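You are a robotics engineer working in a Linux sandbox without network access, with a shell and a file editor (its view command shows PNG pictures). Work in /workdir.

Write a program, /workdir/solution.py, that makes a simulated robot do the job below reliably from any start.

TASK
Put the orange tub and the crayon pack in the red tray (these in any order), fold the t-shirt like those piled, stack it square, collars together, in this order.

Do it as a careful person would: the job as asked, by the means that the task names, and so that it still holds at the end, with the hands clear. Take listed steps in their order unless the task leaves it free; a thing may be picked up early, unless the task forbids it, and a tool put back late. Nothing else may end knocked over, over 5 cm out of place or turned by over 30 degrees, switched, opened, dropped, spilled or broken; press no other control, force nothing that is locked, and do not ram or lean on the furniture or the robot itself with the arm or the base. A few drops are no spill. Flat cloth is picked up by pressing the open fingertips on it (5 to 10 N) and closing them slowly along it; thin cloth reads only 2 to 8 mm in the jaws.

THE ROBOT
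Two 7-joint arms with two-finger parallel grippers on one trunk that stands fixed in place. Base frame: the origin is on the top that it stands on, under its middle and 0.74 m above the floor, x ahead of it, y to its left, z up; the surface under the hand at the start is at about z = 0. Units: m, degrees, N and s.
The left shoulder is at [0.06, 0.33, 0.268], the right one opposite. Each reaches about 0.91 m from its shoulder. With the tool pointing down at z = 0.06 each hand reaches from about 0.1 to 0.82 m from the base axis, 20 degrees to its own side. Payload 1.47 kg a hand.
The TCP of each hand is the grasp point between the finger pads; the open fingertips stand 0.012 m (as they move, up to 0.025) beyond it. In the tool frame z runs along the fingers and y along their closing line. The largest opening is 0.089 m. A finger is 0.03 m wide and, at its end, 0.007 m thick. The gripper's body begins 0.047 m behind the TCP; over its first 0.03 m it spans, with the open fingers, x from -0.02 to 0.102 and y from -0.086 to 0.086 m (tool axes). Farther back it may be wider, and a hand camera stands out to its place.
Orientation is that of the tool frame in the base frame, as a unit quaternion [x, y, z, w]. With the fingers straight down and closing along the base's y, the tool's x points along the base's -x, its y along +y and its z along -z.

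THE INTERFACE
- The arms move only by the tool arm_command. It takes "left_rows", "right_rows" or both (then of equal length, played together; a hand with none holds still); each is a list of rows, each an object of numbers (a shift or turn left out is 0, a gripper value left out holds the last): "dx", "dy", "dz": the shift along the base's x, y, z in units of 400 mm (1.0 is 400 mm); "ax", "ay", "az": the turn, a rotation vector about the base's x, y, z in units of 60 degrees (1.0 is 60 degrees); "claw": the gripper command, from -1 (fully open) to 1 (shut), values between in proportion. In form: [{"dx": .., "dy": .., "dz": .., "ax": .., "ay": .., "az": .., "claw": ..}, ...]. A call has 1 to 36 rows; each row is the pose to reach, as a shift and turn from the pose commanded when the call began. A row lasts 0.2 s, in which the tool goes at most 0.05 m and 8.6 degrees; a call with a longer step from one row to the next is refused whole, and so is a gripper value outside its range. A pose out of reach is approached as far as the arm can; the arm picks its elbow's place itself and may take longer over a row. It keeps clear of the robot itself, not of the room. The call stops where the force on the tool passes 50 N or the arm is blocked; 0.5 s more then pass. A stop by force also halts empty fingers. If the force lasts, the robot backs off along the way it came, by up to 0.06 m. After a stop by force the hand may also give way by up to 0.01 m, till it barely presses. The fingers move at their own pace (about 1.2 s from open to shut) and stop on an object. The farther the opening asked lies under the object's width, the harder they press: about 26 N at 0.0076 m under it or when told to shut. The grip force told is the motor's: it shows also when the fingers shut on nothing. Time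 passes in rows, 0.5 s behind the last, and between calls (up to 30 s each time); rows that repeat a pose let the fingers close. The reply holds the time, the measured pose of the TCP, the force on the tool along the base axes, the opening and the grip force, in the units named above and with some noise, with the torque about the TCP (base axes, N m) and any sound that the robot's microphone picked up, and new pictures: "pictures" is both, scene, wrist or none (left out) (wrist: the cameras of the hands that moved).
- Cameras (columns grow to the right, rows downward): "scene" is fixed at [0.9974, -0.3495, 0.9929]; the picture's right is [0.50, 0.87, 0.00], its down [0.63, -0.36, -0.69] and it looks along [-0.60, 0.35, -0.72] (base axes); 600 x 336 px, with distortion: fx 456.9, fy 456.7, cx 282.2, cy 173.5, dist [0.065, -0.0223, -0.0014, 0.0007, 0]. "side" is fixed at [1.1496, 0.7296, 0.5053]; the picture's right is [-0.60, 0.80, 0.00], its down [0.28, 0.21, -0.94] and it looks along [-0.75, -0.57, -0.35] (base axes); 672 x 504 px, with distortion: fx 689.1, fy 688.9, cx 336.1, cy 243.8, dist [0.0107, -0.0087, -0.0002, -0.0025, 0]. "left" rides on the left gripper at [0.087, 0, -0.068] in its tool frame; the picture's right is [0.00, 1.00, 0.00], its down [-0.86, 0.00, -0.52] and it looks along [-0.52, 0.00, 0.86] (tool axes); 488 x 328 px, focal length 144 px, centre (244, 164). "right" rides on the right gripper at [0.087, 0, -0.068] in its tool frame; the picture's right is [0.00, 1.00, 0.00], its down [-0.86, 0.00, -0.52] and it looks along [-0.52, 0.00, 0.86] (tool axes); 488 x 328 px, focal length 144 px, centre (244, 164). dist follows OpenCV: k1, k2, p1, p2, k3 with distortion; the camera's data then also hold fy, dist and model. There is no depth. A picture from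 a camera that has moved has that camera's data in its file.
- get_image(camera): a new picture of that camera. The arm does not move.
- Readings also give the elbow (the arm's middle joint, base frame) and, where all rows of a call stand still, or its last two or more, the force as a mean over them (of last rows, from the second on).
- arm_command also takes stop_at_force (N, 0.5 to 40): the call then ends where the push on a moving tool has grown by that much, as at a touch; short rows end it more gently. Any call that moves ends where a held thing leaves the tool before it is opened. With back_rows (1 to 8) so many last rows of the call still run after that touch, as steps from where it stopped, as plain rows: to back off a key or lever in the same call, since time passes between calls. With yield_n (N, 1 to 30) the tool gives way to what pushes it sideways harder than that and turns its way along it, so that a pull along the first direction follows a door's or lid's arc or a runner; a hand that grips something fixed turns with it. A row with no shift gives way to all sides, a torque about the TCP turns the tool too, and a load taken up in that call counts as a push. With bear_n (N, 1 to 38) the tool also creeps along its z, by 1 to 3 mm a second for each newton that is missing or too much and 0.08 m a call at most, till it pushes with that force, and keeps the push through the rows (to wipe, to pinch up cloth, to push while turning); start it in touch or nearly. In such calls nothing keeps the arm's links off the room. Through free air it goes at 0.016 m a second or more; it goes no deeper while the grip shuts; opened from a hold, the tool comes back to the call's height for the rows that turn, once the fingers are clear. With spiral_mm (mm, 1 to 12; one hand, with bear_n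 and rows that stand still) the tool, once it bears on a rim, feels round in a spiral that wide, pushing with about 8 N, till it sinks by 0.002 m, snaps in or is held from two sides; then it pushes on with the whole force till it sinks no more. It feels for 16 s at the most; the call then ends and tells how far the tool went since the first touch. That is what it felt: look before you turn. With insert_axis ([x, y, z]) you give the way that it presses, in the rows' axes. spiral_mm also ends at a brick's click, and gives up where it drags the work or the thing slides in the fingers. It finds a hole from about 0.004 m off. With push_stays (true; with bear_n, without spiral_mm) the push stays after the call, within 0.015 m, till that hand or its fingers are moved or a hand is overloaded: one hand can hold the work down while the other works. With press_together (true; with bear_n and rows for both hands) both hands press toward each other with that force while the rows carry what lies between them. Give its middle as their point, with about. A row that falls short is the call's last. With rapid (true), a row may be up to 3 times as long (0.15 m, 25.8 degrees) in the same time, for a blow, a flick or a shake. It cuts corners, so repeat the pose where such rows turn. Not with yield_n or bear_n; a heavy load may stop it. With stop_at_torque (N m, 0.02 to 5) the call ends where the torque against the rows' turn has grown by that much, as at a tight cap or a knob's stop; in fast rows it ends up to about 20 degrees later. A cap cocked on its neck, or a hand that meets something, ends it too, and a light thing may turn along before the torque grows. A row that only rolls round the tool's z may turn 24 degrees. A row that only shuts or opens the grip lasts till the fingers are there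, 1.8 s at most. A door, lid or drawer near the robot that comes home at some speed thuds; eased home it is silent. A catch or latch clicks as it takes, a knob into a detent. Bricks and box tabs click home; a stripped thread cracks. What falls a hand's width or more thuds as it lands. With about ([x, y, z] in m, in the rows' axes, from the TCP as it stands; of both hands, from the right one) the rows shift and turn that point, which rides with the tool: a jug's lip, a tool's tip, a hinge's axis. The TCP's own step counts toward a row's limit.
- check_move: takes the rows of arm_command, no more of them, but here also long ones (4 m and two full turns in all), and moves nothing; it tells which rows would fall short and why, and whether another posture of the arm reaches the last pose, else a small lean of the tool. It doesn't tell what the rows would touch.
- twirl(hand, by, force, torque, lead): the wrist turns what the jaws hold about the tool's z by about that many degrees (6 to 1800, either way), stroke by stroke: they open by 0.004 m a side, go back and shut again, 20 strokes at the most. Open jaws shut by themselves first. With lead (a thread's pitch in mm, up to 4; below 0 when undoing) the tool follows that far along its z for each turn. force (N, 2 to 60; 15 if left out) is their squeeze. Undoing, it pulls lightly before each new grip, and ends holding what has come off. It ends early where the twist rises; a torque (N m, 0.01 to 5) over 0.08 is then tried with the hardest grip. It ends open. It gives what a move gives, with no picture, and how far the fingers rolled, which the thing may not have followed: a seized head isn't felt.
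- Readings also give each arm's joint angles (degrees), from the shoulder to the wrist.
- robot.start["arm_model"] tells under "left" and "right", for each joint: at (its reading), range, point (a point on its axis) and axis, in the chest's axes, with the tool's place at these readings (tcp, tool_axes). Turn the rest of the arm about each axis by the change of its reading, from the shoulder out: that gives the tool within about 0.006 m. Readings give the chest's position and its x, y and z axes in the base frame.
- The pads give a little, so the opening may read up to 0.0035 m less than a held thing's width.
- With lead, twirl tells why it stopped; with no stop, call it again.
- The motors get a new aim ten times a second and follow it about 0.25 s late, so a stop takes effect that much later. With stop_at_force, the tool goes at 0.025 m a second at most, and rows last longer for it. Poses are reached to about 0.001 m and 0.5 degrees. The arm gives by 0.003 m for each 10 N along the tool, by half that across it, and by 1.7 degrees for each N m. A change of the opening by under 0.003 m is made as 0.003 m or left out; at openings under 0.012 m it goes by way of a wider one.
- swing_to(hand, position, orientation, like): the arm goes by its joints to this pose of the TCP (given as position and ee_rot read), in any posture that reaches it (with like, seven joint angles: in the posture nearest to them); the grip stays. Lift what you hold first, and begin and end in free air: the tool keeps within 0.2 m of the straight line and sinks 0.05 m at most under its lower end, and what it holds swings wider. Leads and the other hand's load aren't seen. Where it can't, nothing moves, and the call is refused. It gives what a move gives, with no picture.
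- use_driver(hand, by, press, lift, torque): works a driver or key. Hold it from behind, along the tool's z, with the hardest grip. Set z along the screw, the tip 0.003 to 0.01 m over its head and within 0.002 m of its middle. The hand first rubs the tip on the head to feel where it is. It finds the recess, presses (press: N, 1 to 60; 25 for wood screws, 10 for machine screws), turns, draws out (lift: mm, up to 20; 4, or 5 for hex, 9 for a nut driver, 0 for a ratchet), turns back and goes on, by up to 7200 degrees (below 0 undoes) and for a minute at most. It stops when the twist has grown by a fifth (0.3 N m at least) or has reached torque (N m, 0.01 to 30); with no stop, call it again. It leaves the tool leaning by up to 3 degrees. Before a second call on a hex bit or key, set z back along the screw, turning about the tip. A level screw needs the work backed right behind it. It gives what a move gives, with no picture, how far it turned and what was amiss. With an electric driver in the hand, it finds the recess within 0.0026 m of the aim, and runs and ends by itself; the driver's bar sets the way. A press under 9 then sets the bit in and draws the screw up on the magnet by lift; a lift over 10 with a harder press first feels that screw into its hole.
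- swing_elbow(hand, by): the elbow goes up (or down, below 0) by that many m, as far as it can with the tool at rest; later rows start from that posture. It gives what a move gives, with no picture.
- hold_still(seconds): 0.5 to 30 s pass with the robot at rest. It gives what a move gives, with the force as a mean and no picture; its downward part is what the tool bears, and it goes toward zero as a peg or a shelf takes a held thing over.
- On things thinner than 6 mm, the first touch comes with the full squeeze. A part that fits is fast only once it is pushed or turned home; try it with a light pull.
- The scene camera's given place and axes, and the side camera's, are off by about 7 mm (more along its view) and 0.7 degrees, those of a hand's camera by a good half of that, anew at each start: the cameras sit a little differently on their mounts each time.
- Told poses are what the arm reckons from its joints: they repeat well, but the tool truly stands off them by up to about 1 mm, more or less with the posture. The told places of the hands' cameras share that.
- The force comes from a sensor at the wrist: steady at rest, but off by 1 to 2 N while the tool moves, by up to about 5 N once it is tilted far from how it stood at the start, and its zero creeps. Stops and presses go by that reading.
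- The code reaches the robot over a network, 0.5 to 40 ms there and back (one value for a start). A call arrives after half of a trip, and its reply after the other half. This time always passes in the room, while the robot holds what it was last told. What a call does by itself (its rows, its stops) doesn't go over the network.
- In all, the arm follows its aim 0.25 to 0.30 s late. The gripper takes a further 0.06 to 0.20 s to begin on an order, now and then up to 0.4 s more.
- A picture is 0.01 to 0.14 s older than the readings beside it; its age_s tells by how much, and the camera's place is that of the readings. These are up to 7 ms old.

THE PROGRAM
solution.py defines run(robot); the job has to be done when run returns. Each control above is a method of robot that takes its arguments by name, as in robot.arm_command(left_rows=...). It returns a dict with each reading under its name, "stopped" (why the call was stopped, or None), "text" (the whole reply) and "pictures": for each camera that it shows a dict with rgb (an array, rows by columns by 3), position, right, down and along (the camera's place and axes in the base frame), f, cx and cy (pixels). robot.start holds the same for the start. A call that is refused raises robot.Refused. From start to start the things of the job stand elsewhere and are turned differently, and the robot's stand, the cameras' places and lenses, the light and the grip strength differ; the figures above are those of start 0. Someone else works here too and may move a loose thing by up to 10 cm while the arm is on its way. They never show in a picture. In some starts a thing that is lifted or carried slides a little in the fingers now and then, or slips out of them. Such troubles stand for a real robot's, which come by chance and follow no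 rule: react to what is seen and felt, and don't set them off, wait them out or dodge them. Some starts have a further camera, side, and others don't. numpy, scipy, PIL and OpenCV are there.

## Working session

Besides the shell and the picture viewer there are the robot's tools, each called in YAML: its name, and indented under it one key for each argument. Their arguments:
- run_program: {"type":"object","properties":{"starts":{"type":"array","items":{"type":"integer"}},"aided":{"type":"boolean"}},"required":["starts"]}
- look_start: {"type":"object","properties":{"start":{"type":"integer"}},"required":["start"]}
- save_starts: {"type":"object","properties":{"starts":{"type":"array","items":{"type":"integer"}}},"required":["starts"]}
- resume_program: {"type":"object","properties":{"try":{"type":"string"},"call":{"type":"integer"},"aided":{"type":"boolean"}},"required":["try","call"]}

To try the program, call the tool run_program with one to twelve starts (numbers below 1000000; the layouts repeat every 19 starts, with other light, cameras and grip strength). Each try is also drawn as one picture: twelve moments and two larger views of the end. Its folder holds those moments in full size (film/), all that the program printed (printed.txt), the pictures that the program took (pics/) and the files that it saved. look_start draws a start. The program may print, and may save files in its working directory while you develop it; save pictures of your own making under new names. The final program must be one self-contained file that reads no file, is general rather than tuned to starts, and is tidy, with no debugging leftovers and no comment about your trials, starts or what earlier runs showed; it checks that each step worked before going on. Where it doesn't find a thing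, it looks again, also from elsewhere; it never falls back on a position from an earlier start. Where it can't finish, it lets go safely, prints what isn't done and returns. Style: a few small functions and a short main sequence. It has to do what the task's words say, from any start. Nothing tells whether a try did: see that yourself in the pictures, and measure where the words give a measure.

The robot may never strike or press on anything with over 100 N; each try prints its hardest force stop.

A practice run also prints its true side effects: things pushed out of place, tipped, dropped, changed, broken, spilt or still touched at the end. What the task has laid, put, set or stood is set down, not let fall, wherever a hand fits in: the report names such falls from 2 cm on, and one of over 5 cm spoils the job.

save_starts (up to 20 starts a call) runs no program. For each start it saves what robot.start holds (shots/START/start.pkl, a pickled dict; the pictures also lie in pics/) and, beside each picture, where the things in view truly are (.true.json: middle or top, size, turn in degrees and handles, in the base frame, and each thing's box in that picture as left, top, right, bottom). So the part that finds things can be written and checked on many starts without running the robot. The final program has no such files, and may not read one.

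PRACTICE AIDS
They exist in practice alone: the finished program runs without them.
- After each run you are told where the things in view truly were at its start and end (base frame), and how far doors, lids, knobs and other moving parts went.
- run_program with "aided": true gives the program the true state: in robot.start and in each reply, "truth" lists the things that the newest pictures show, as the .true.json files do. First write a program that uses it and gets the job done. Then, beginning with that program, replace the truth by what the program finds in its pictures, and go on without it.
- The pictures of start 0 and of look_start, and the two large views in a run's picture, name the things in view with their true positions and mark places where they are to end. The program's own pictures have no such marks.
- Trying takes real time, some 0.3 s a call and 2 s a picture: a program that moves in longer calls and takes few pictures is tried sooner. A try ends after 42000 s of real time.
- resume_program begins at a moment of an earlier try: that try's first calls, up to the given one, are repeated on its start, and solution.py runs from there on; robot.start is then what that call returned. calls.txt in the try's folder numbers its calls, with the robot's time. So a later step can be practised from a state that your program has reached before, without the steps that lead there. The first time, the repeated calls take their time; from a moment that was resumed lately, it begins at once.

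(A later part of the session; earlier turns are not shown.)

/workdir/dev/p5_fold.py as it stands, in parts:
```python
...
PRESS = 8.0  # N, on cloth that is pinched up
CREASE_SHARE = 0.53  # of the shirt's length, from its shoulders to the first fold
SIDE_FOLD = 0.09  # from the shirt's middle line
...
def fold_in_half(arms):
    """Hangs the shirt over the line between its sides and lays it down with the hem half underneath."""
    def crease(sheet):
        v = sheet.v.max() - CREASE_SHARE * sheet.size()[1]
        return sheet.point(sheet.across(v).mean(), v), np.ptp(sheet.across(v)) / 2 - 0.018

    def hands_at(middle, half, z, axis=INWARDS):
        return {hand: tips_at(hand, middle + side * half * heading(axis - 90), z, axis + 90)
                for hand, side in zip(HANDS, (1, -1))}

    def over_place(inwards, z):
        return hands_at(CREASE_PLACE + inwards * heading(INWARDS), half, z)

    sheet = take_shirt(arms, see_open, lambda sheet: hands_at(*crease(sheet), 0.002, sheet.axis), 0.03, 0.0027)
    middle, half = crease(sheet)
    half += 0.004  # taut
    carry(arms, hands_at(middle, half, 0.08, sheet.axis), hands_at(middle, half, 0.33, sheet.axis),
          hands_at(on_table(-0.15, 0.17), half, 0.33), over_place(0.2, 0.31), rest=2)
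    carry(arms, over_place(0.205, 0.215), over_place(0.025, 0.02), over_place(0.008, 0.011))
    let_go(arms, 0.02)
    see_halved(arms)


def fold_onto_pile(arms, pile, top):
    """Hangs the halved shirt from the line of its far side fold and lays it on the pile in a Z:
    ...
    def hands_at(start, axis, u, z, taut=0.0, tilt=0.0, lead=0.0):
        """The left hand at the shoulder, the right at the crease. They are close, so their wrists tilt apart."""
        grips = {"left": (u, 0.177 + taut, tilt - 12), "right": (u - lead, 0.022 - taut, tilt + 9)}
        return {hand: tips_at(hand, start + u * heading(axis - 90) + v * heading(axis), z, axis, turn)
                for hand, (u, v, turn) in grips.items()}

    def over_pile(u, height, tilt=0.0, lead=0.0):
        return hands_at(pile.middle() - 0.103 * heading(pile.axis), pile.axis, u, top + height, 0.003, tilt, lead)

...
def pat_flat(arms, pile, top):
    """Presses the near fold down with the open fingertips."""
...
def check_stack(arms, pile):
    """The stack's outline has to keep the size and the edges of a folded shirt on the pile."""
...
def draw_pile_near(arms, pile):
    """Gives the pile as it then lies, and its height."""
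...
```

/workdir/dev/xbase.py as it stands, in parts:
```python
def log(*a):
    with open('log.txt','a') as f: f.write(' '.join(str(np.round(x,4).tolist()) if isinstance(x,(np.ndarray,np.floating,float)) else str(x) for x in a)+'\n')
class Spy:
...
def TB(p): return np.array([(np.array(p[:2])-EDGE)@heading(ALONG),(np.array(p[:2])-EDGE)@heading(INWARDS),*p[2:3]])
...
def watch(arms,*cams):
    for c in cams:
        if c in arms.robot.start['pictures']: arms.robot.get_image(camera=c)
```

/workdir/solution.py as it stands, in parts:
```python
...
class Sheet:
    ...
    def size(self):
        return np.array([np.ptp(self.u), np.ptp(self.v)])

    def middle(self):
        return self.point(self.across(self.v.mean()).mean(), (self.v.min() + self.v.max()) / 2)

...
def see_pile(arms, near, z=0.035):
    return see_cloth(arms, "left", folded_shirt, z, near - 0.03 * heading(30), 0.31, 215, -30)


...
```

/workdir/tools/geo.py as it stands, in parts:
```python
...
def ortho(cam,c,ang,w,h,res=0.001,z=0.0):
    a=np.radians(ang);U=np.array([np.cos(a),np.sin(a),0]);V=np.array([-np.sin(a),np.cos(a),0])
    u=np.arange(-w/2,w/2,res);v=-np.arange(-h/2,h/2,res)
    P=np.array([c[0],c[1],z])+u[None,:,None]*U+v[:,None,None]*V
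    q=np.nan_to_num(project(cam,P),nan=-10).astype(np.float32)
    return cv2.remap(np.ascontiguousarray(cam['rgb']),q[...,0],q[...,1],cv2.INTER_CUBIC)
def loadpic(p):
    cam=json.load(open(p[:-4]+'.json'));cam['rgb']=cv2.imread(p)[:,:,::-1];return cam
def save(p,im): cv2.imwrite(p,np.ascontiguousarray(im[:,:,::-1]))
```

run_program:
  starts: [4,23,42,61,10,29,48,67,8,27,35,54]
  aided: true

```text
start 4: the program ran to its end; ended at 84 s after 57 calls; force stops 0; side effects: none; picture: runs/027_start4/film.png
truly, at the start (base frame, m): orange tub middle [0.258, -0.052, 0.021], turned 13.0 degrees; odds tray top [0.156, 0.085, 0.004], turned 135.0 degrees; crayon pack middle [0.137, -0.093, 0.011], turned 145.0 degrees; blue t-shirt middle [0.42, 0.321, 0.002], its own corners (two of the hem, then the upper outer ends) [[0.474, 0.041, 0.002], [0.702, 0.283, 0.002], [0.51, 0.583, 0.003], [0.163, 0.216, 0.003]], the middle of its top edge [0.272, 0.46, 0.002], 100% lying open; red tray middle [0.156, 0.085, 0.015], turned 135.0 degrees
truly, at the end (base frame, m): orange tub middle [0.125, 0.118, 0.025], turned 14.0 degrees; odds tray top [0.156, 0.086, 0.004], turned 135.0 degrees; crayon pack middle [0.18, 0.061, 0.015], turned 135.0 degrees; blue t-shirt middle [0.33, -0.034, 0.007], its own corners (two of the hem, then the upper outer ends) [[0.154, -0.093, 0.002], [0.381, 0.145, 0.002], [0.446, 0.112, 0.001], [0.182, -0.159, 0.001]], the middle of its top edge [0.248, 0.053, 0.004], 54% lying open; folded blue t-shirt middle [0.779, 0.535, 0.031], turned 60.0 degrees; folded blue t-shirt middle [0.769, 0.544, 0.01], turned 57.0 degrees; red tray middle [0.156, 0.086, 0.015], turned 135.0 degrees

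start 23: the program ran to its end; ended at 90 s after 64 calls; force stops 0; side effects: none; picture: runs/027_start23/film.png
truly, at the start (base frame, m): orange tub middle [0.258, -0.052, 0.021], turned 13.0 degrees; odds tray top [0.156, 0.085, 0.004], turned 135.0 degrees; crayon pack middle [0.137, -0.093, 0.011], turned 145.0 degrees; blue t-shirt middle [0.42, 0.321, 0.002], its own corners (two of the hem, then the upper outer ends) [[0.474, 0.041, 0.002], [0.702, 0.283, 0.002], [0.51, 0.583, 0.003], [0.163, 0.216, 0.003]], the middle of its top edge [0.272, 0.46, 0.002], 100% lying open; folded blue t-shirt middle [0.779, 0.535, 0.031], turned 60.0 degrees; folded blue t-shirt middle [0.769, 0.544, 0.01], turned 57.0 degrees
truly, at the end (base frame, m): orange tub middle [0.124, 0.115, 0.025], turned 20.0 degrees; odds tray top [0.156, 0.086, 0.004], turned 135.0 degrees; crayon pack middle [0.179, 0.058, 0.015], turned 135.0 degrees; blue t-shirt middle [0.33, -0.033, 0.007], its own corners (two of the hem, then the upper outer ends) [[0.153, -0.087, 0.002], [0.385, 0.143, 0.002], [0.47, 0.112, 0.001], [0.186, -0.158, 0.001]], the middle of its top edge [0.248, 0.056, 0.004], 54% lying open; folded blue t-shirt middle [0.779, 0.535, 0.031], turned 60.0 degrees; folded blue t-shirt middle [0.769, 0.544, 0.01], turned 57.0 degrees; red tray middle [0.156, 0.086, 0.015], turned 135.0 degrees

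start 42: the program ran to its end; ended at 89 s after 57 calls; force stops 0; side effects: none; picture: runs/027_start42/film.png
truly, at the start (base frame, m): orange tub middle [0.258, -0.052, 0.021], turned 13.0 degrees; odds tray top [0.156, 0.085, 0.004], turned 135.0 degrees; crayon pack middle [0.137, -0.093, 0.011], turned 145.0 degrees; blue t-shirt middle [0.42, 0.321, 0.002], its own corners (two of the hem, then the upper outer ends) [[0.474, 0.041, 0.002], [0.702, 0.283, 0.002], [0.51, 0.583, 0.003], [0.163, 0.216, 0.003]], the middle of its top edge [0.272, 0.46, 0.002], 100% lying open; folded blue t-shirt middle [0.779, 0.535, 0.031], turned 60.0 degrees
truly, at the end (base frame, m): orange tub middle [0.126, 0.116, 0.025], turned 13.0 degrees; odds tray top [0.156, 0.086, 0.004], turned 135.0 degrees; crayon pack middle [0.182, 0.059, 0.015], turned 135.0 degrees; blue t-shirt middle [0.339, -0.036, 0.008], its own corners (two of the hem, then the upper outer ends) [[0.16, -0.083, 0.002], [0.415, 0.116, 0.007], [0.483, 0.107, 0.001], [0.188, -0.188, 0.001]], the middle of its top edge [0.257, 0.044, 0.002], 52% lying open; folded blue t-shirt middle [0.779, 0.535, 0.031], turned 60.0 degrees; folded blue t-shirt middle [0.769, 0.544, 0.01], turned 57.0 degrees; red tray middle [0.156, 0.086, 0.015], turned 135.0 degrees

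start 61: the program ran to its end; ended at 88 s after 57 calls; force stops 0; side effects: none; picture: runs/027_start61/film.png
truly, at the start (base frame, m): orange tub middle [0.258, -0.052, 0.021], turned 13.0 degrees; odds tray top [0.156, 0.085, 0.004], turned 135.0 degrees; crayon pack middle [0.137, -0.093, 0.011], turned 145.0 degrees; blue t-shirt middle [0.42, 0.321, 0.002], its own corners (two of the hem, then the upper outer ends) [[0.474, 0.041, 0.002], [0.702, 0.283, 0.002], [0.51, 0.583, 0.003], [0.163, 0.216, 0.003]], the middle of its top edge [0.272, 0.46, 0.002], 100% lying open; folded blue t-shirt middle [0.779, 0.535, 0.031], turned 60.0 degrees; red tray middle [0.156, 0.085, 0.015], turned 135.0 degrees; folded blue t-shirt middle [0.769, 0.544, 0.01], turned 57.0 degrees
truly, at the end (base frame, m): orange tub middle [0.125, 0.115, 0.025], turned 13.0 degrees; odds tray top [0.156, 0.085, 0.004], turned 135.0 degrees; crayon pack middle [0.182, 0.059, 0.015], turned 135.0 degrees; blue t-shirt middle [0.333, -0.038, 0.007], its own corners (two of the hem, then the upper outer ends) [[0.158, -0.095, 0.002], [0.39, 0.137, 0.002], [0.473, 0.117, 0.001], [0.177, -0.179, 0.001]], the middle of its top edge [0.249, 0.049, 0.002], 54% lying open; folded blue t-shirt middle [0.779, 0.535, 0.031], turned 60.0 degrees; folded blue t-shirt middle [0.769, 0.544, 0.01], turned 57.0 degrees; red tray middle [0.156, 0.085, 0.015], turned 135.0 degrees

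start 10: the program ran to its end; ended at 82 s after 57 calls; force stops 0; side effects: none; picture: runs/027_start10/film.png
truly, at the start (base frame, m): orange tub middle [0.356, -0.005, 0.021], turned -144.0 degrees; odds tray top [0.156, 0.085, 0.004], turned 135.0 degrees; crayon pack middle [0.257, -0.129, 0.011], turned 19.0 degrees; blue t-shirt middle [0.456, 0.276, 0.002], its own corners (two of the hem, then the upper outer ends) [[0.505, -0.005, 0.002], [0.738, 0.232, 0.002], [0.552, 0.536, 0.003], [0.198, 0.176, 0.003]], the middle of its top edge [0.312, 0.418, 0.002], 100% lying open; red tray middle [0.156, 0.085, 0.015], turned 135.0 degrees
truly, at the end (base frame, m): orange tub middle [0.123, 0.12, 0.025], turned -143.0 degrees; odds tray top [0.156, 0.086, 0.004], turned 135.0 degrees; crayon pack middle [0.182, 0.059, 0.015], turned -45.0 degrees; blue t-shirt middle [0.332, -0.032, 0.007], its own corners (two of the hem, then the upper outer ends) [[0.153, -0.087, 0.002], [0.387, 0.145, 0.002], [0.467, 0.118, 0.001], [0.197, -0.152, 0.001]], the middle of its top edge [0.249, 0.054, 0.003], 55% lying open; folded blue t-shirt middle [0.789, 0.558, 0.031], turned 70.0 degrees; folded blue t-shirt middle [0.783, 0.57, 0.01], turned 67.0 degrees; red tray middle [0.156, 0.086, 0.015], turned 135.0 degrees

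start 29: the program ran to its end; ended at 83 s after 57 calls; force stops 0; side effects: none; picture: runs/027_start29/film.png
truly, at the start (base frame, m): orange tub middle [0.356, -0.005, 0.021], turned -144.0 degrees; odds tray top [0.156, 0.085, 0.004], turned 135.0 degrees; crayon pack middle [0.257, -0.129, 0.011], turned 19.0 degrees; blue t-shirt middle [0.456, 0.276, 0.002], its own corners (two of the hem, then the upper outer ends) [[0.505, -0.005, 0.002], [0.738, 0.232, 0.002], [0.552, 0.536, 0.003], [0.198, 0.176, 0.003]], the middle of its top edge [0.312, 0.418, 0.002], 100% lying open
truly, at the end (base frame, m): orange tub middle [0.116, 0.117, 0.025], turned -143.0 degrees; odds tray top [0.155, 0.085, 0.004], turned 135.0 degrees; crayon pack middle [0.178, 0.055, 0.015], turned -44.0 degrees; blue t-shirt middle [0.331, -0.033, 0.006], its own corners (two of the hem, then the upper outer ends) [[0.154, -0.084, 0.002], [0.386, 0.144, 0.002], [0.472, 0.114, 0.001], [0.189, -0.148, 0.001]], the middle of its top edge [0.247, 0.054, 0.007], 55% lying open; folded blue t-shirt middle [0.789, 0.558, 0.031], turned 70.0 degrees; folded blue t-shirt middle [0.783, 0.57, 0.01], turned 67.0 degrees; red tray middle [0.155, 0.085, 0.015], turned 135.0 degrees

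start 48: the program ran to its end; ended at 88 s after 67 calls; force stops 0; side effects: none; picture: runs/027_start48/film.png
truly, at the start (base frame, m): orange tub middle [0.356, -0.005, 0.021], turned -144.0 degrees; odds tray top [0.156, 0.085, 0.004], turned 135.0 degrees; crayon pack middle [0.257, -0.129, 0.011], turned 19.0 degrees; blue t-shirt middle [0.456, 0.276, 0.002], its own corners (two of the hem, then the upper outer ends) [[0.505, -0.005, 0.002], [0.738, 0.232, 0.002], [0.552, 0.536, 0.003], [0.198, 0.176, 0.003]], the middle of its top edge [0.312, 0.418, 0.002], 100% lying open; red tray middle [0.156, 0.085, 0.015], turned 135.0 degrees; folded blue t-shirt middle [0.789, 0.558, 0.031], turned 70.0 degrees; folded blue t-shirt middle [0.783, 0.57, 0.01], turned 67.0 degrees
truly, at the end (base frame, m): orange tub middle [0.123, 0.119, 0.025], turned -144.0 degrees; odds tray top [0.156, 0.086, 0.004], turned 135.0 degrees; crayon pack middle [0.183, 0.058, 0.015], turned -45.0 degrees; blue t-shirt middle [0.333, -0.041, 0.006], its own corners (two of the hem, then the upper outer ends) [[0.146, -0.086, 0.002], [0.379, 0.144, 0.002], [0.475, 0.106, 0.001], [0.195, -0.187, 0.001]], the middle of its top edge [0.254, 0.04, 0.005], 54% lying open; folded blue t-shirt middle [0.789, 0.558, 0.031], turned 70.0 degrees; folded blue t-shirt middle [0.783, 0.57, 0.01], turned 67.0 degrees; red tray middle [0.156, 0.086, 0.015], turned 135.0 degrees

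start 67: the program ran to its end; ended at 83 s after 57 calls; force stops 0; side effects: none; picture: runs/027_start67/film.png
truly, at the start (base frame, m): orange tub middle [0.356, -0.005, 0.021], turned -144.0 degrees; odds tray top [0.156, 0.085, 0.004], turned 135.0 degrees; crayon pack middle [0.257, -0.129, 0.011], turned 19.0 degrees; blue t-shirt middle [0.456, 0.276, 0.002], its own corners (two of the hem, then the upper outer ends) [[0.505, -0.005, 0.002], [0.738, 0.232, 0.002], [0.552, 0.536, 0.003], [0.198, 0.176, 0.003]], the middle of its top edge [0.312, 0.418, 0.002], 100% lying open
truly, at the end (base frame, m): orange tub middle [0.122, 0.117, 0.025], turned -144.0 degrees; odds tray top [0.156, 0.085, 0.004], turned 135.0 degrees; crayon pack middle [0.181, 0.056, 0.015], turned -44.0 degrees; blue t-shirt middle [0.336, -0.04, 0.007], its own corners (two of the hem, then the upper outer ends) [[0.157, -0.097, 0.002], [0.389, 0.136, 0.002], [0.473, 0.111, 0.001], [0.19, -0.181, 0.001]], the middle of its top edge [0.248, 0.044, 0.002], 53% lying open; folded blue t-shirt middle [0.789, 0.558, 0.031], turned 70.0 degrees; folded blue t-shirt middle [0.783, 0.57, 0.01], turned 67.0 degrees; red tray middle [0.156, 0.085, 0.015], turned 135.0 degrees

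start 8: the program ran to its end; ended at 81 s after 57 calls; force stops 0; side effects: none; picture: runs/027_start8/film.png
truly, at the start (base frame, m): orange tub middle [0.401, 0.014, 0.021], turned -92.0 degrees; odds tray top [0.156, 0.085, 0.004], turned 135.0 degrees; crayon pack middle [0.309, -0.066, 0.011], turned -31.0 degrees; blue t-shirt middle [0.452, 0.326, 0.002], its own corners (two of the hem, then the upper outer ends) [[0.498, 0.045, 0.002], [0.733, 0.28, 0.002], [0.549, 0.586, 0.003], [0.192, 0.229, 0.003]], the middle of its top edge [0.308, 0.47, 0.002], 100% lying open
truly, at the end (base frame, m): orange tub middle [0.121, 0.12, 0.025], turned -92.0 degrees; odds tray top [0.156, 0.086, 0.004], turned 135.0 degrees; crayon pack middle [0.179, 0.059, 0.015], turned -46.0 degrees; blue t-shirt middle [0.329, -0.033, 0.007], its own corners (two of the hem, then the upper outer ends) [[0.152, -0.088, 0.002], [0.384, 0.143, 0.002], [0.456, 0.114, 0.001], [0.183, -0.159, 0.001]], the middle of its top edge [0.247, 0.054, 0.006], 54% lying open; folded blue t-shirt middle [0.805, 0.54, 0.031], turned 64.0 degrees; folded blue t-shirt middle [0.796, 0.55, 0.01], turned 62.0 degrees; red tray middle [0.156, 0.086, 0.015], turned 135.0 degrees

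start 27: the program ran to its end; ended at 78 s after 58 calls; force stops 0; side effects: none; picture: runs/027_start27/film.png
truly, at the start (base frame, m): orange tub middle [0.401, 0.014, 0.021], turned -92.0 degrees; odds tray top [0.156, 0.085, 0.004], turned 135.0 degrees; crayon pack middle [0.309, -0.066, 0.011], turned -31.0 degrees; blue t-shirt middle [0.452, 0.326, 0.002], its own corners (two of the hem, then the upper outer ends) [[0.498, 0.045, 0.002], [0.733, 0.28, 0.002], [0.549, 0.586, 0.003], [0.192, 0.229, 0.003]], the middle of its top edge [0.308, 0.47, 0.002], 100% lying open; folded blue t-shirt middle [0.805, 0.54, 0.031], turned 64.0 degrees; red tray middle [0.156, 0.085, 0.015], turned 135.0 degrees; folded blue t-shirt middle [0.796, 0.55, 0.01], turned 62.0 degrees
truly, at the end (base frame, m): orange tub middle [0.122, 0.12, 0.025], turned -92.0 degrees; odds tray top [0.156, 0.086, 0.004], turned 135.0 degrees; crayon pack middle [0.18, 0.058, 0.015], turned -46.0 degrees; blue t-shirt middle [0.328, -0.035, 0.007], its own corners (two of the hem, then the upper outer ends) [[0.161, -0.077, 0.002], [0.392, 0.123, 0.002], [0.456, 0.107, 0.001], [0.193, -0.151, 0.001]], the middle of its top edge [0.245, 0.053, 0.008], 53% lying open; folded blue t-shirt middle [0.805, 0.54, 0.031], turned 64.0 degrees; folded blue t-shirt middle [0.796, 0.55, 0.01], turned 62.0 degrees; red tray middle [0.156, 0.086, 0.015], turned 135.0 degrees

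start 35: the program ran to its end; ended at 83 s after 57 calls; force stops 0; side effects: none; picture: runs/027_start35/film.png
truly, at the start (base frame, m): orange tub middle [0.386, 0.076, 0.021], turned 36.0 degrees; odds tray top [0.156, 0.085, 0.004], turned 135.0 degrees; crayon pack middle [0.228, -0.122, 0.011], turned -128.0 degrees; blue t-shirt middle [0.452, 0.326, 0.002], its own corners (two of the hem, then the upper outer ends) [[0.498, 0.045, 0.002], [0.733, 0.28, 0.002], [0.549, 0.586, 0.003], [0.192, 0.229, 0.003]], the middle of its top edge [0.308, 0.47, 0.002], 100% lying open; red tray middle [0.156, 0.085, 0.015], turned 135.0 degrees
truly, at the end (base frame, m): orange tub middle [0.123, 0.115, 0.025], turned 37.0 degrees; odds tray top [0.156, 0.086, 0.004], turned 135.0 degrees; crayon pack middle [0.181, 0.057, 0.015], turned -45.0 degrees; blue t-shirt middle [0.335, -0.035, 0.008], its own corners (two of the hem, then the upper outer ends) [[0.176, -0.103, 0.017], [0.394, 0.137, 0.002], [0.476, 0.115, 0.001], [0.185, -0.175, 0.001]], the middle of its top edge [0.252, 0.051, 0.002], 54% lying open; folded blue t-shirt middle [0.749, 0.577, 0.031], turned 37.0 degrees; folded blue t-shirt middle [0.753, 0.594, 0.01], turned 34.0 degrees; red tray middle [0.156, 0.086, 0.015], turned 135.0 degrees

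start 54: the program ran to its end; ended at 80 s after 58 calls; force stops 0; side effects: none; picture: runs/027_start54/film.png
truly, at the start (base frame, m): orange tub middle [0.386, 0.076, 0.021], turned 36.0 degrees; odds tray top [0.156, 0.085, 0.004], turned 135.0 degrees; crayon pack middle [0.228, -0.122, 0.011], turned -128.0 degrees; blue t-shirt middle [0.452, 0.326, 0.002], its own corners (two of the hem, then the upper outer ends) [[0.498, 0.045, 0.002], [0.733, 0.28, 0.002], [0.549, 0.586, 0.003], [0.192, 0.229, 0.003]], the middle of its top edge [0.308, 0.47, 0.002], 100% lying open; red tray middle [0.156, 0.085, 0.015], turned 135.0 degrees; folded blue t-shirt middle [0.749, 0.577, 0.031], turned 37.0 degrees; folded blue t-shirt middle [0.753, 0.594, 0.01], turned 34.0 degrees
truly, at the end (base frame, m): orange tub middle [0.123, 0.113, 0.025], turned 36.0 degrees; odds tray top [0.156, 0.085, 0.004], turned 135.0 degrees; crayon pack middle [0.179, 0.058, 0.015], turned -44.0 degrees; blue t-shirt middle [0.335, -0.039, 0.007], its own corners (two of the hem, then the upper outer ends) [[0.16, -0.096, 0.002], [0.391, 0.137, 0.002], [0.472, 0.121, 0.001], [0.151, -0.154, 0.006]], the middle of its top edge [0.249, 0.043, 0.002], 55% lying open; folded blue t-shirt middle [0.749, 0.577, 0.031], turned 37.0 degrees; folded blue t-shirt middle [0.753, 0.594, 0.01], turned 34.0 degrees; red tray middle [0.156, 0.085, 0.015], turned 135.0 degrees
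```

```bash
cd /workdir; for s in 4 23 42 61 10 29 48 67 8 27 35 54; do grep -h "^VAR\|^HALF" runs/027_start$s/log.txt | tr '\n' ' '; grep -c SHORT runs/027_start$s/log.txt; done; grep -h HANG runs/027_start{4,10,8,54}/log.txt; sed -i 's/key=lambda d:int(d.split(.start.)\[-1\]))/key=lambda d:(int(d.split("start")[-1])%19,int(d.split("start")[-1])))/; s/%3/%4/; s/i+3/i+4/; s/,3)\]))/,4)]))/' tools/fhal.py; python3 tools/fhal.py 027;  python3 - <<'E'
import cv2
im=cv2.imread('/workdir/out/b.png'); cv2.imwrite('/workdir/out/b.png',cv2.resize(im,None,fx=0.8,fy=0.8,interpolation=cv2.INTER_AREA))
E
```

```text
VAR 4 V1 HALF 0.032 [-0.507, 0.1959, 0.002] [-0.1782, 0.2036, 0.002] [-0.3373, 0.2326, 0.004] [0.156, 0.086, 0.015] 0
VAR 23 V2 HALF 0.033 [-0.5035, 0.2008, 0.002] [-0.1768, 0.1994, 0.002] [-0.3352, 0.2348, 0.004] [0.156, 0.086, 0.015] 0
VAR 42 V3 HALF 0.031 [-0.4957, 0.1987, 0.002] [-0.1747, 0.1591, 0.007] [-0.3373, 0.2199, 0.002] [0.156, 0.086, 0.015] 0
VAR 61 V4 HALF 0.033 [-0.5056, 0.1916, 0.002] [-0.1775, 0.1916, 0.002] [-0.3394, 0.2291, 0.002] [0.156, 0.085, 0.015] 0
VAR 10 V1 HALF 0.032 [-0.5035, 0.2008, 0.002] [-0.1739, 0.1994, 0.002] [-0.3359, 0.2326, 0.003] [0.156, 0.086, 0.015] 0
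VAR 29 V2 HALF 0.031 [-0.5006, 0.2022, 0.002] [-0.1754, 0.1994, 0.002] [-0.3373, 0.2341, 0.007] [0.155, 0.085, 0.015] 0
VAR 48 V3 HALF 0.03 [-0.5077, 0.2065, 0.002] [-0.1803, 0.2044, 0.002] [-0.3422, 0.2192, 0.005] [0.156, 0.086, 0.015] 0
VAR 67 V4 HALF 0.03 [-0.5077, 0.1909, 0.002] [-0.1789, 0.1916, 0.002] [-0.3437, 0.2263, 0.002] [0.156, 0.085, 0.015] 0
VAR 8 V1 HALF 0.033 [-0.5049, 0.2008, 0.002] [-0.1775, 0.2001, 0.002] [-0.3373, 0.2341, 0.006] [0.156, 0.086, 0.015] 0
VAR 27 V2 HALF 0.034 [-0.4907, 0.2022, 0.002] [-0.186, 0.1803, 0.002] [-0.3394, 0.2348, 0.008] [0.156, 0.086, 0.015] 0
VAR 35 V3 HALF 0.033 [-0.4985, 0.1732, 0.017] [-0.1747, 0.1888, 0.002] [-0.3359, 0.2284, 0.002] [0.156, 0.086, 0.015] 0
VAR 54 V4 HALF 0.035 [-0.5049, 0.1895, 0.002] [-0.1768, 0.1909, 0.002] [-0.3437, 0.2249, 0.002] [0.156, 0.085, 0.015] 0
HANG [-0.502, 0.2107, 0.114] [-0.1846, 0.21, 0.114] [-0.1492, 0.2029, 0.153] [-0.5119, 0.1966, 0.15] [-0.3408, 0.2249, 0.091]
HANG [-0.5006, 0.215, 0.116] [-0.1853, 0.2022, 0.115] [-0.1414, 0.2079, 0.155] [-0.5183, 0.2001, 0.151] [-0.338, 0.2249, 0.092]
HANG [-0.5006, 0.2135, 0.116] [-0.1838, 0.2065, 0.114] [-0.152, 0.2072, 0.151] [-0.5127, 0.1973, 0.152] [-0.3401, 0.2242, 0.091]
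HANG [-0.4886, 0.1902, 0.121] [-0.1824, 0.215, 0.117] [-0.1499, 0.2079, 0.156] [-0.5303, 0.2418, 0.153] [-0.3422, 0.2291, 0.098]
```

View /workdir/out/b.png

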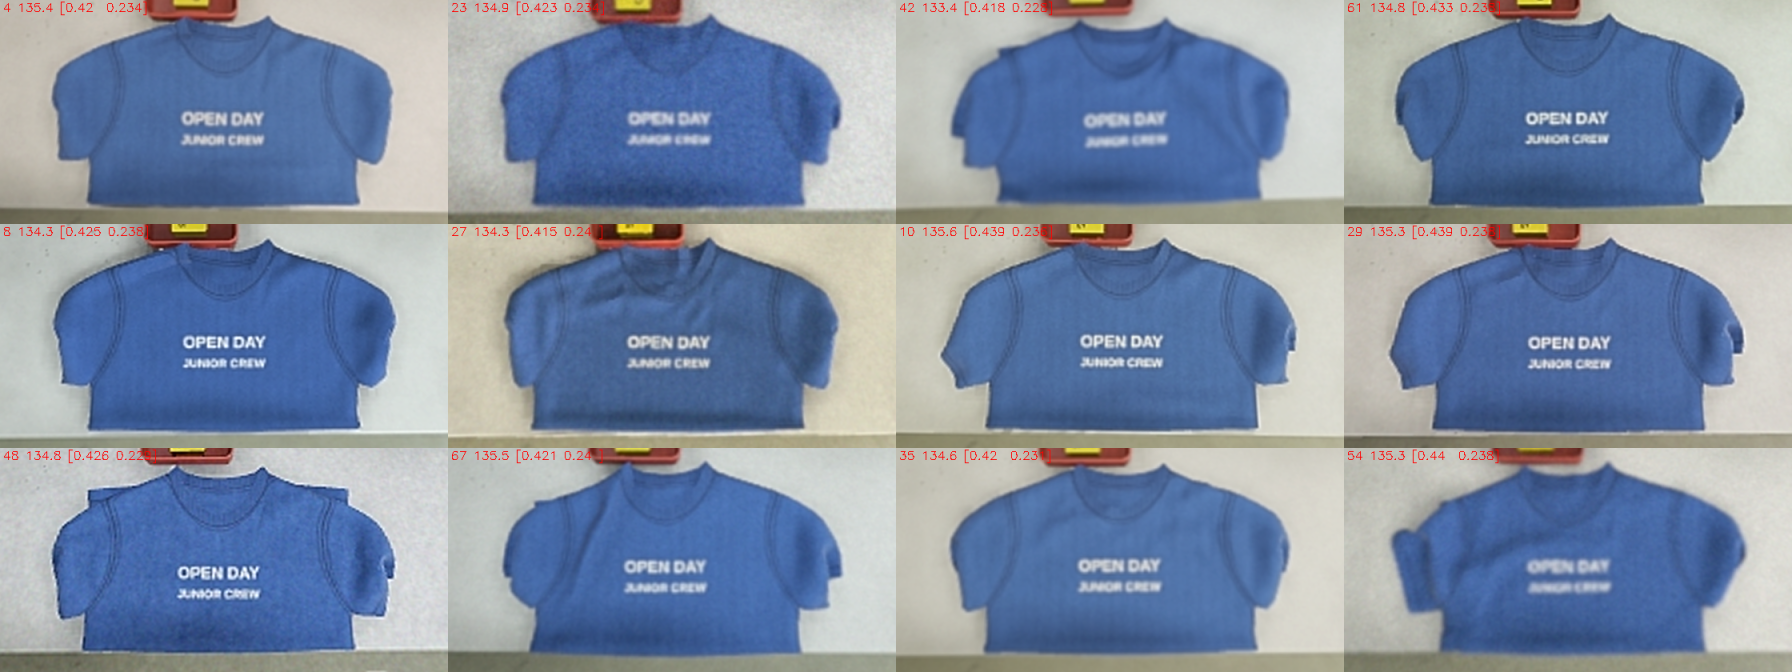

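```bash
cd /workdir; python3 - <<'E'
import cv2,glob,numpy as np,sys
sys.path.insert(0,'tools'); from geo import *
r='runs/026_start67'; L=sorted(glob.glob(r+'/pics/*_left.png'))
a=loadpic(L[-1]); im=ortho(a,[0.76,0.57],69,0.26,0.26,0.0005,0.06); im=np.clip(im*(230/np.percentile(im.max(2),60)),0,255).astype(np.uint8)[:520,:520]
f=[cv2.imread(x)[:,:,::-1] for x in sorted(glob.glob(r+'/film/*'))[8:10]]
f=[cv2.resize(x,(int(x.shape[1]*520/x.shape[0]),520)) for x in f]
save('out/c.png',np.hstack([im,f[0]]))
E
```

```text
(no output)
```

View /workdir/out/c.png

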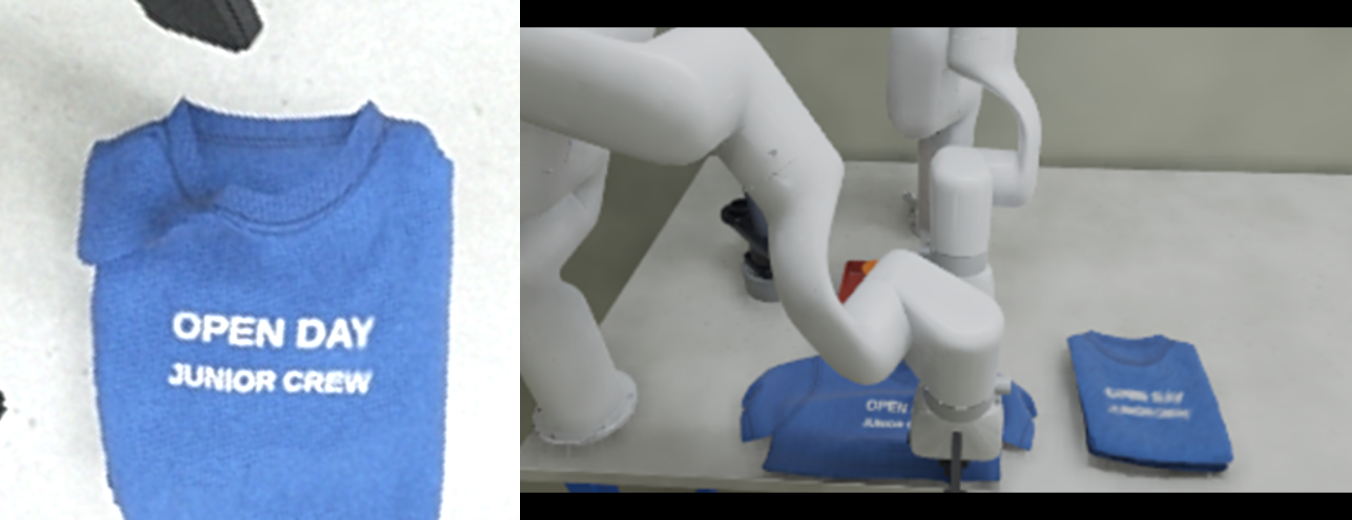

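```bash
cd /workdir; python3 - <<'E'
def sub(path, old, new, n=1):
    s=open(path).read(); assert s.count(old)==n,(path,old,s.count(old)); open(path,'w').write(s.replace(old,new))
p='dev/p5_fold.py'
sub(p,'CREASE_SHARE = 0.53','CREASE_SHARE = 0.52')
sub(p,'over_place(0.2, 0.31), rest=2)','over_place(0.22, 0.31), rest=2)')
sub(p,'over_place(0.205, 0.215), over_place(0.025, 0.02), over_place(0.008, 0.011)','over_place(0.225, 0.215), over_place(0.035, 0.025), over_place(0.008, 0.011)')
sub(p,'0.177 + taut','0.18 + taut')
sub(p,'pile.middle() - 0.103 *','pile.middle() - 0.105 *')
E
cat > dev/x3.py <<'E'

def tlog(arms,tag):
    T=arms.robot.truth; log('TRUTH',tag,T['blue t-shirt'],T.get('folded blue t-shirt'))
_sh=see_halved
def see_halved(arms):
    s=_sh(arms); T=arms.robot.truth['blue t-shirt']; log('HALF',T['top_z'],*[TB(q) for q in T['own_corners'][:2]],TB(T['neck']),s.size()); return s
def stack_shirt(arms, home):
    pile, top = draw_pile_near(arms, home)
    fold_onto_pile(arms, pile, top)
    see_pile(arms, pile.middle(), 0.058); tlog(arms,'laid'); watch(arms,'scene','side')
    pat_flat(arms, pile, top)
    try: check_stack(arms, pile)
    finally: tlog(arms,'patted'); watch(arms,'scene','side')
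_run=run
def run(robot):
    _run(Spy(robot))
E
cat dev/p[0-6]_*.py dev/xbase.py dev/x3.py > solution.py; python3 -c "exec(open('/workdir/solution.py').read())"
```

```text
(no output)
```

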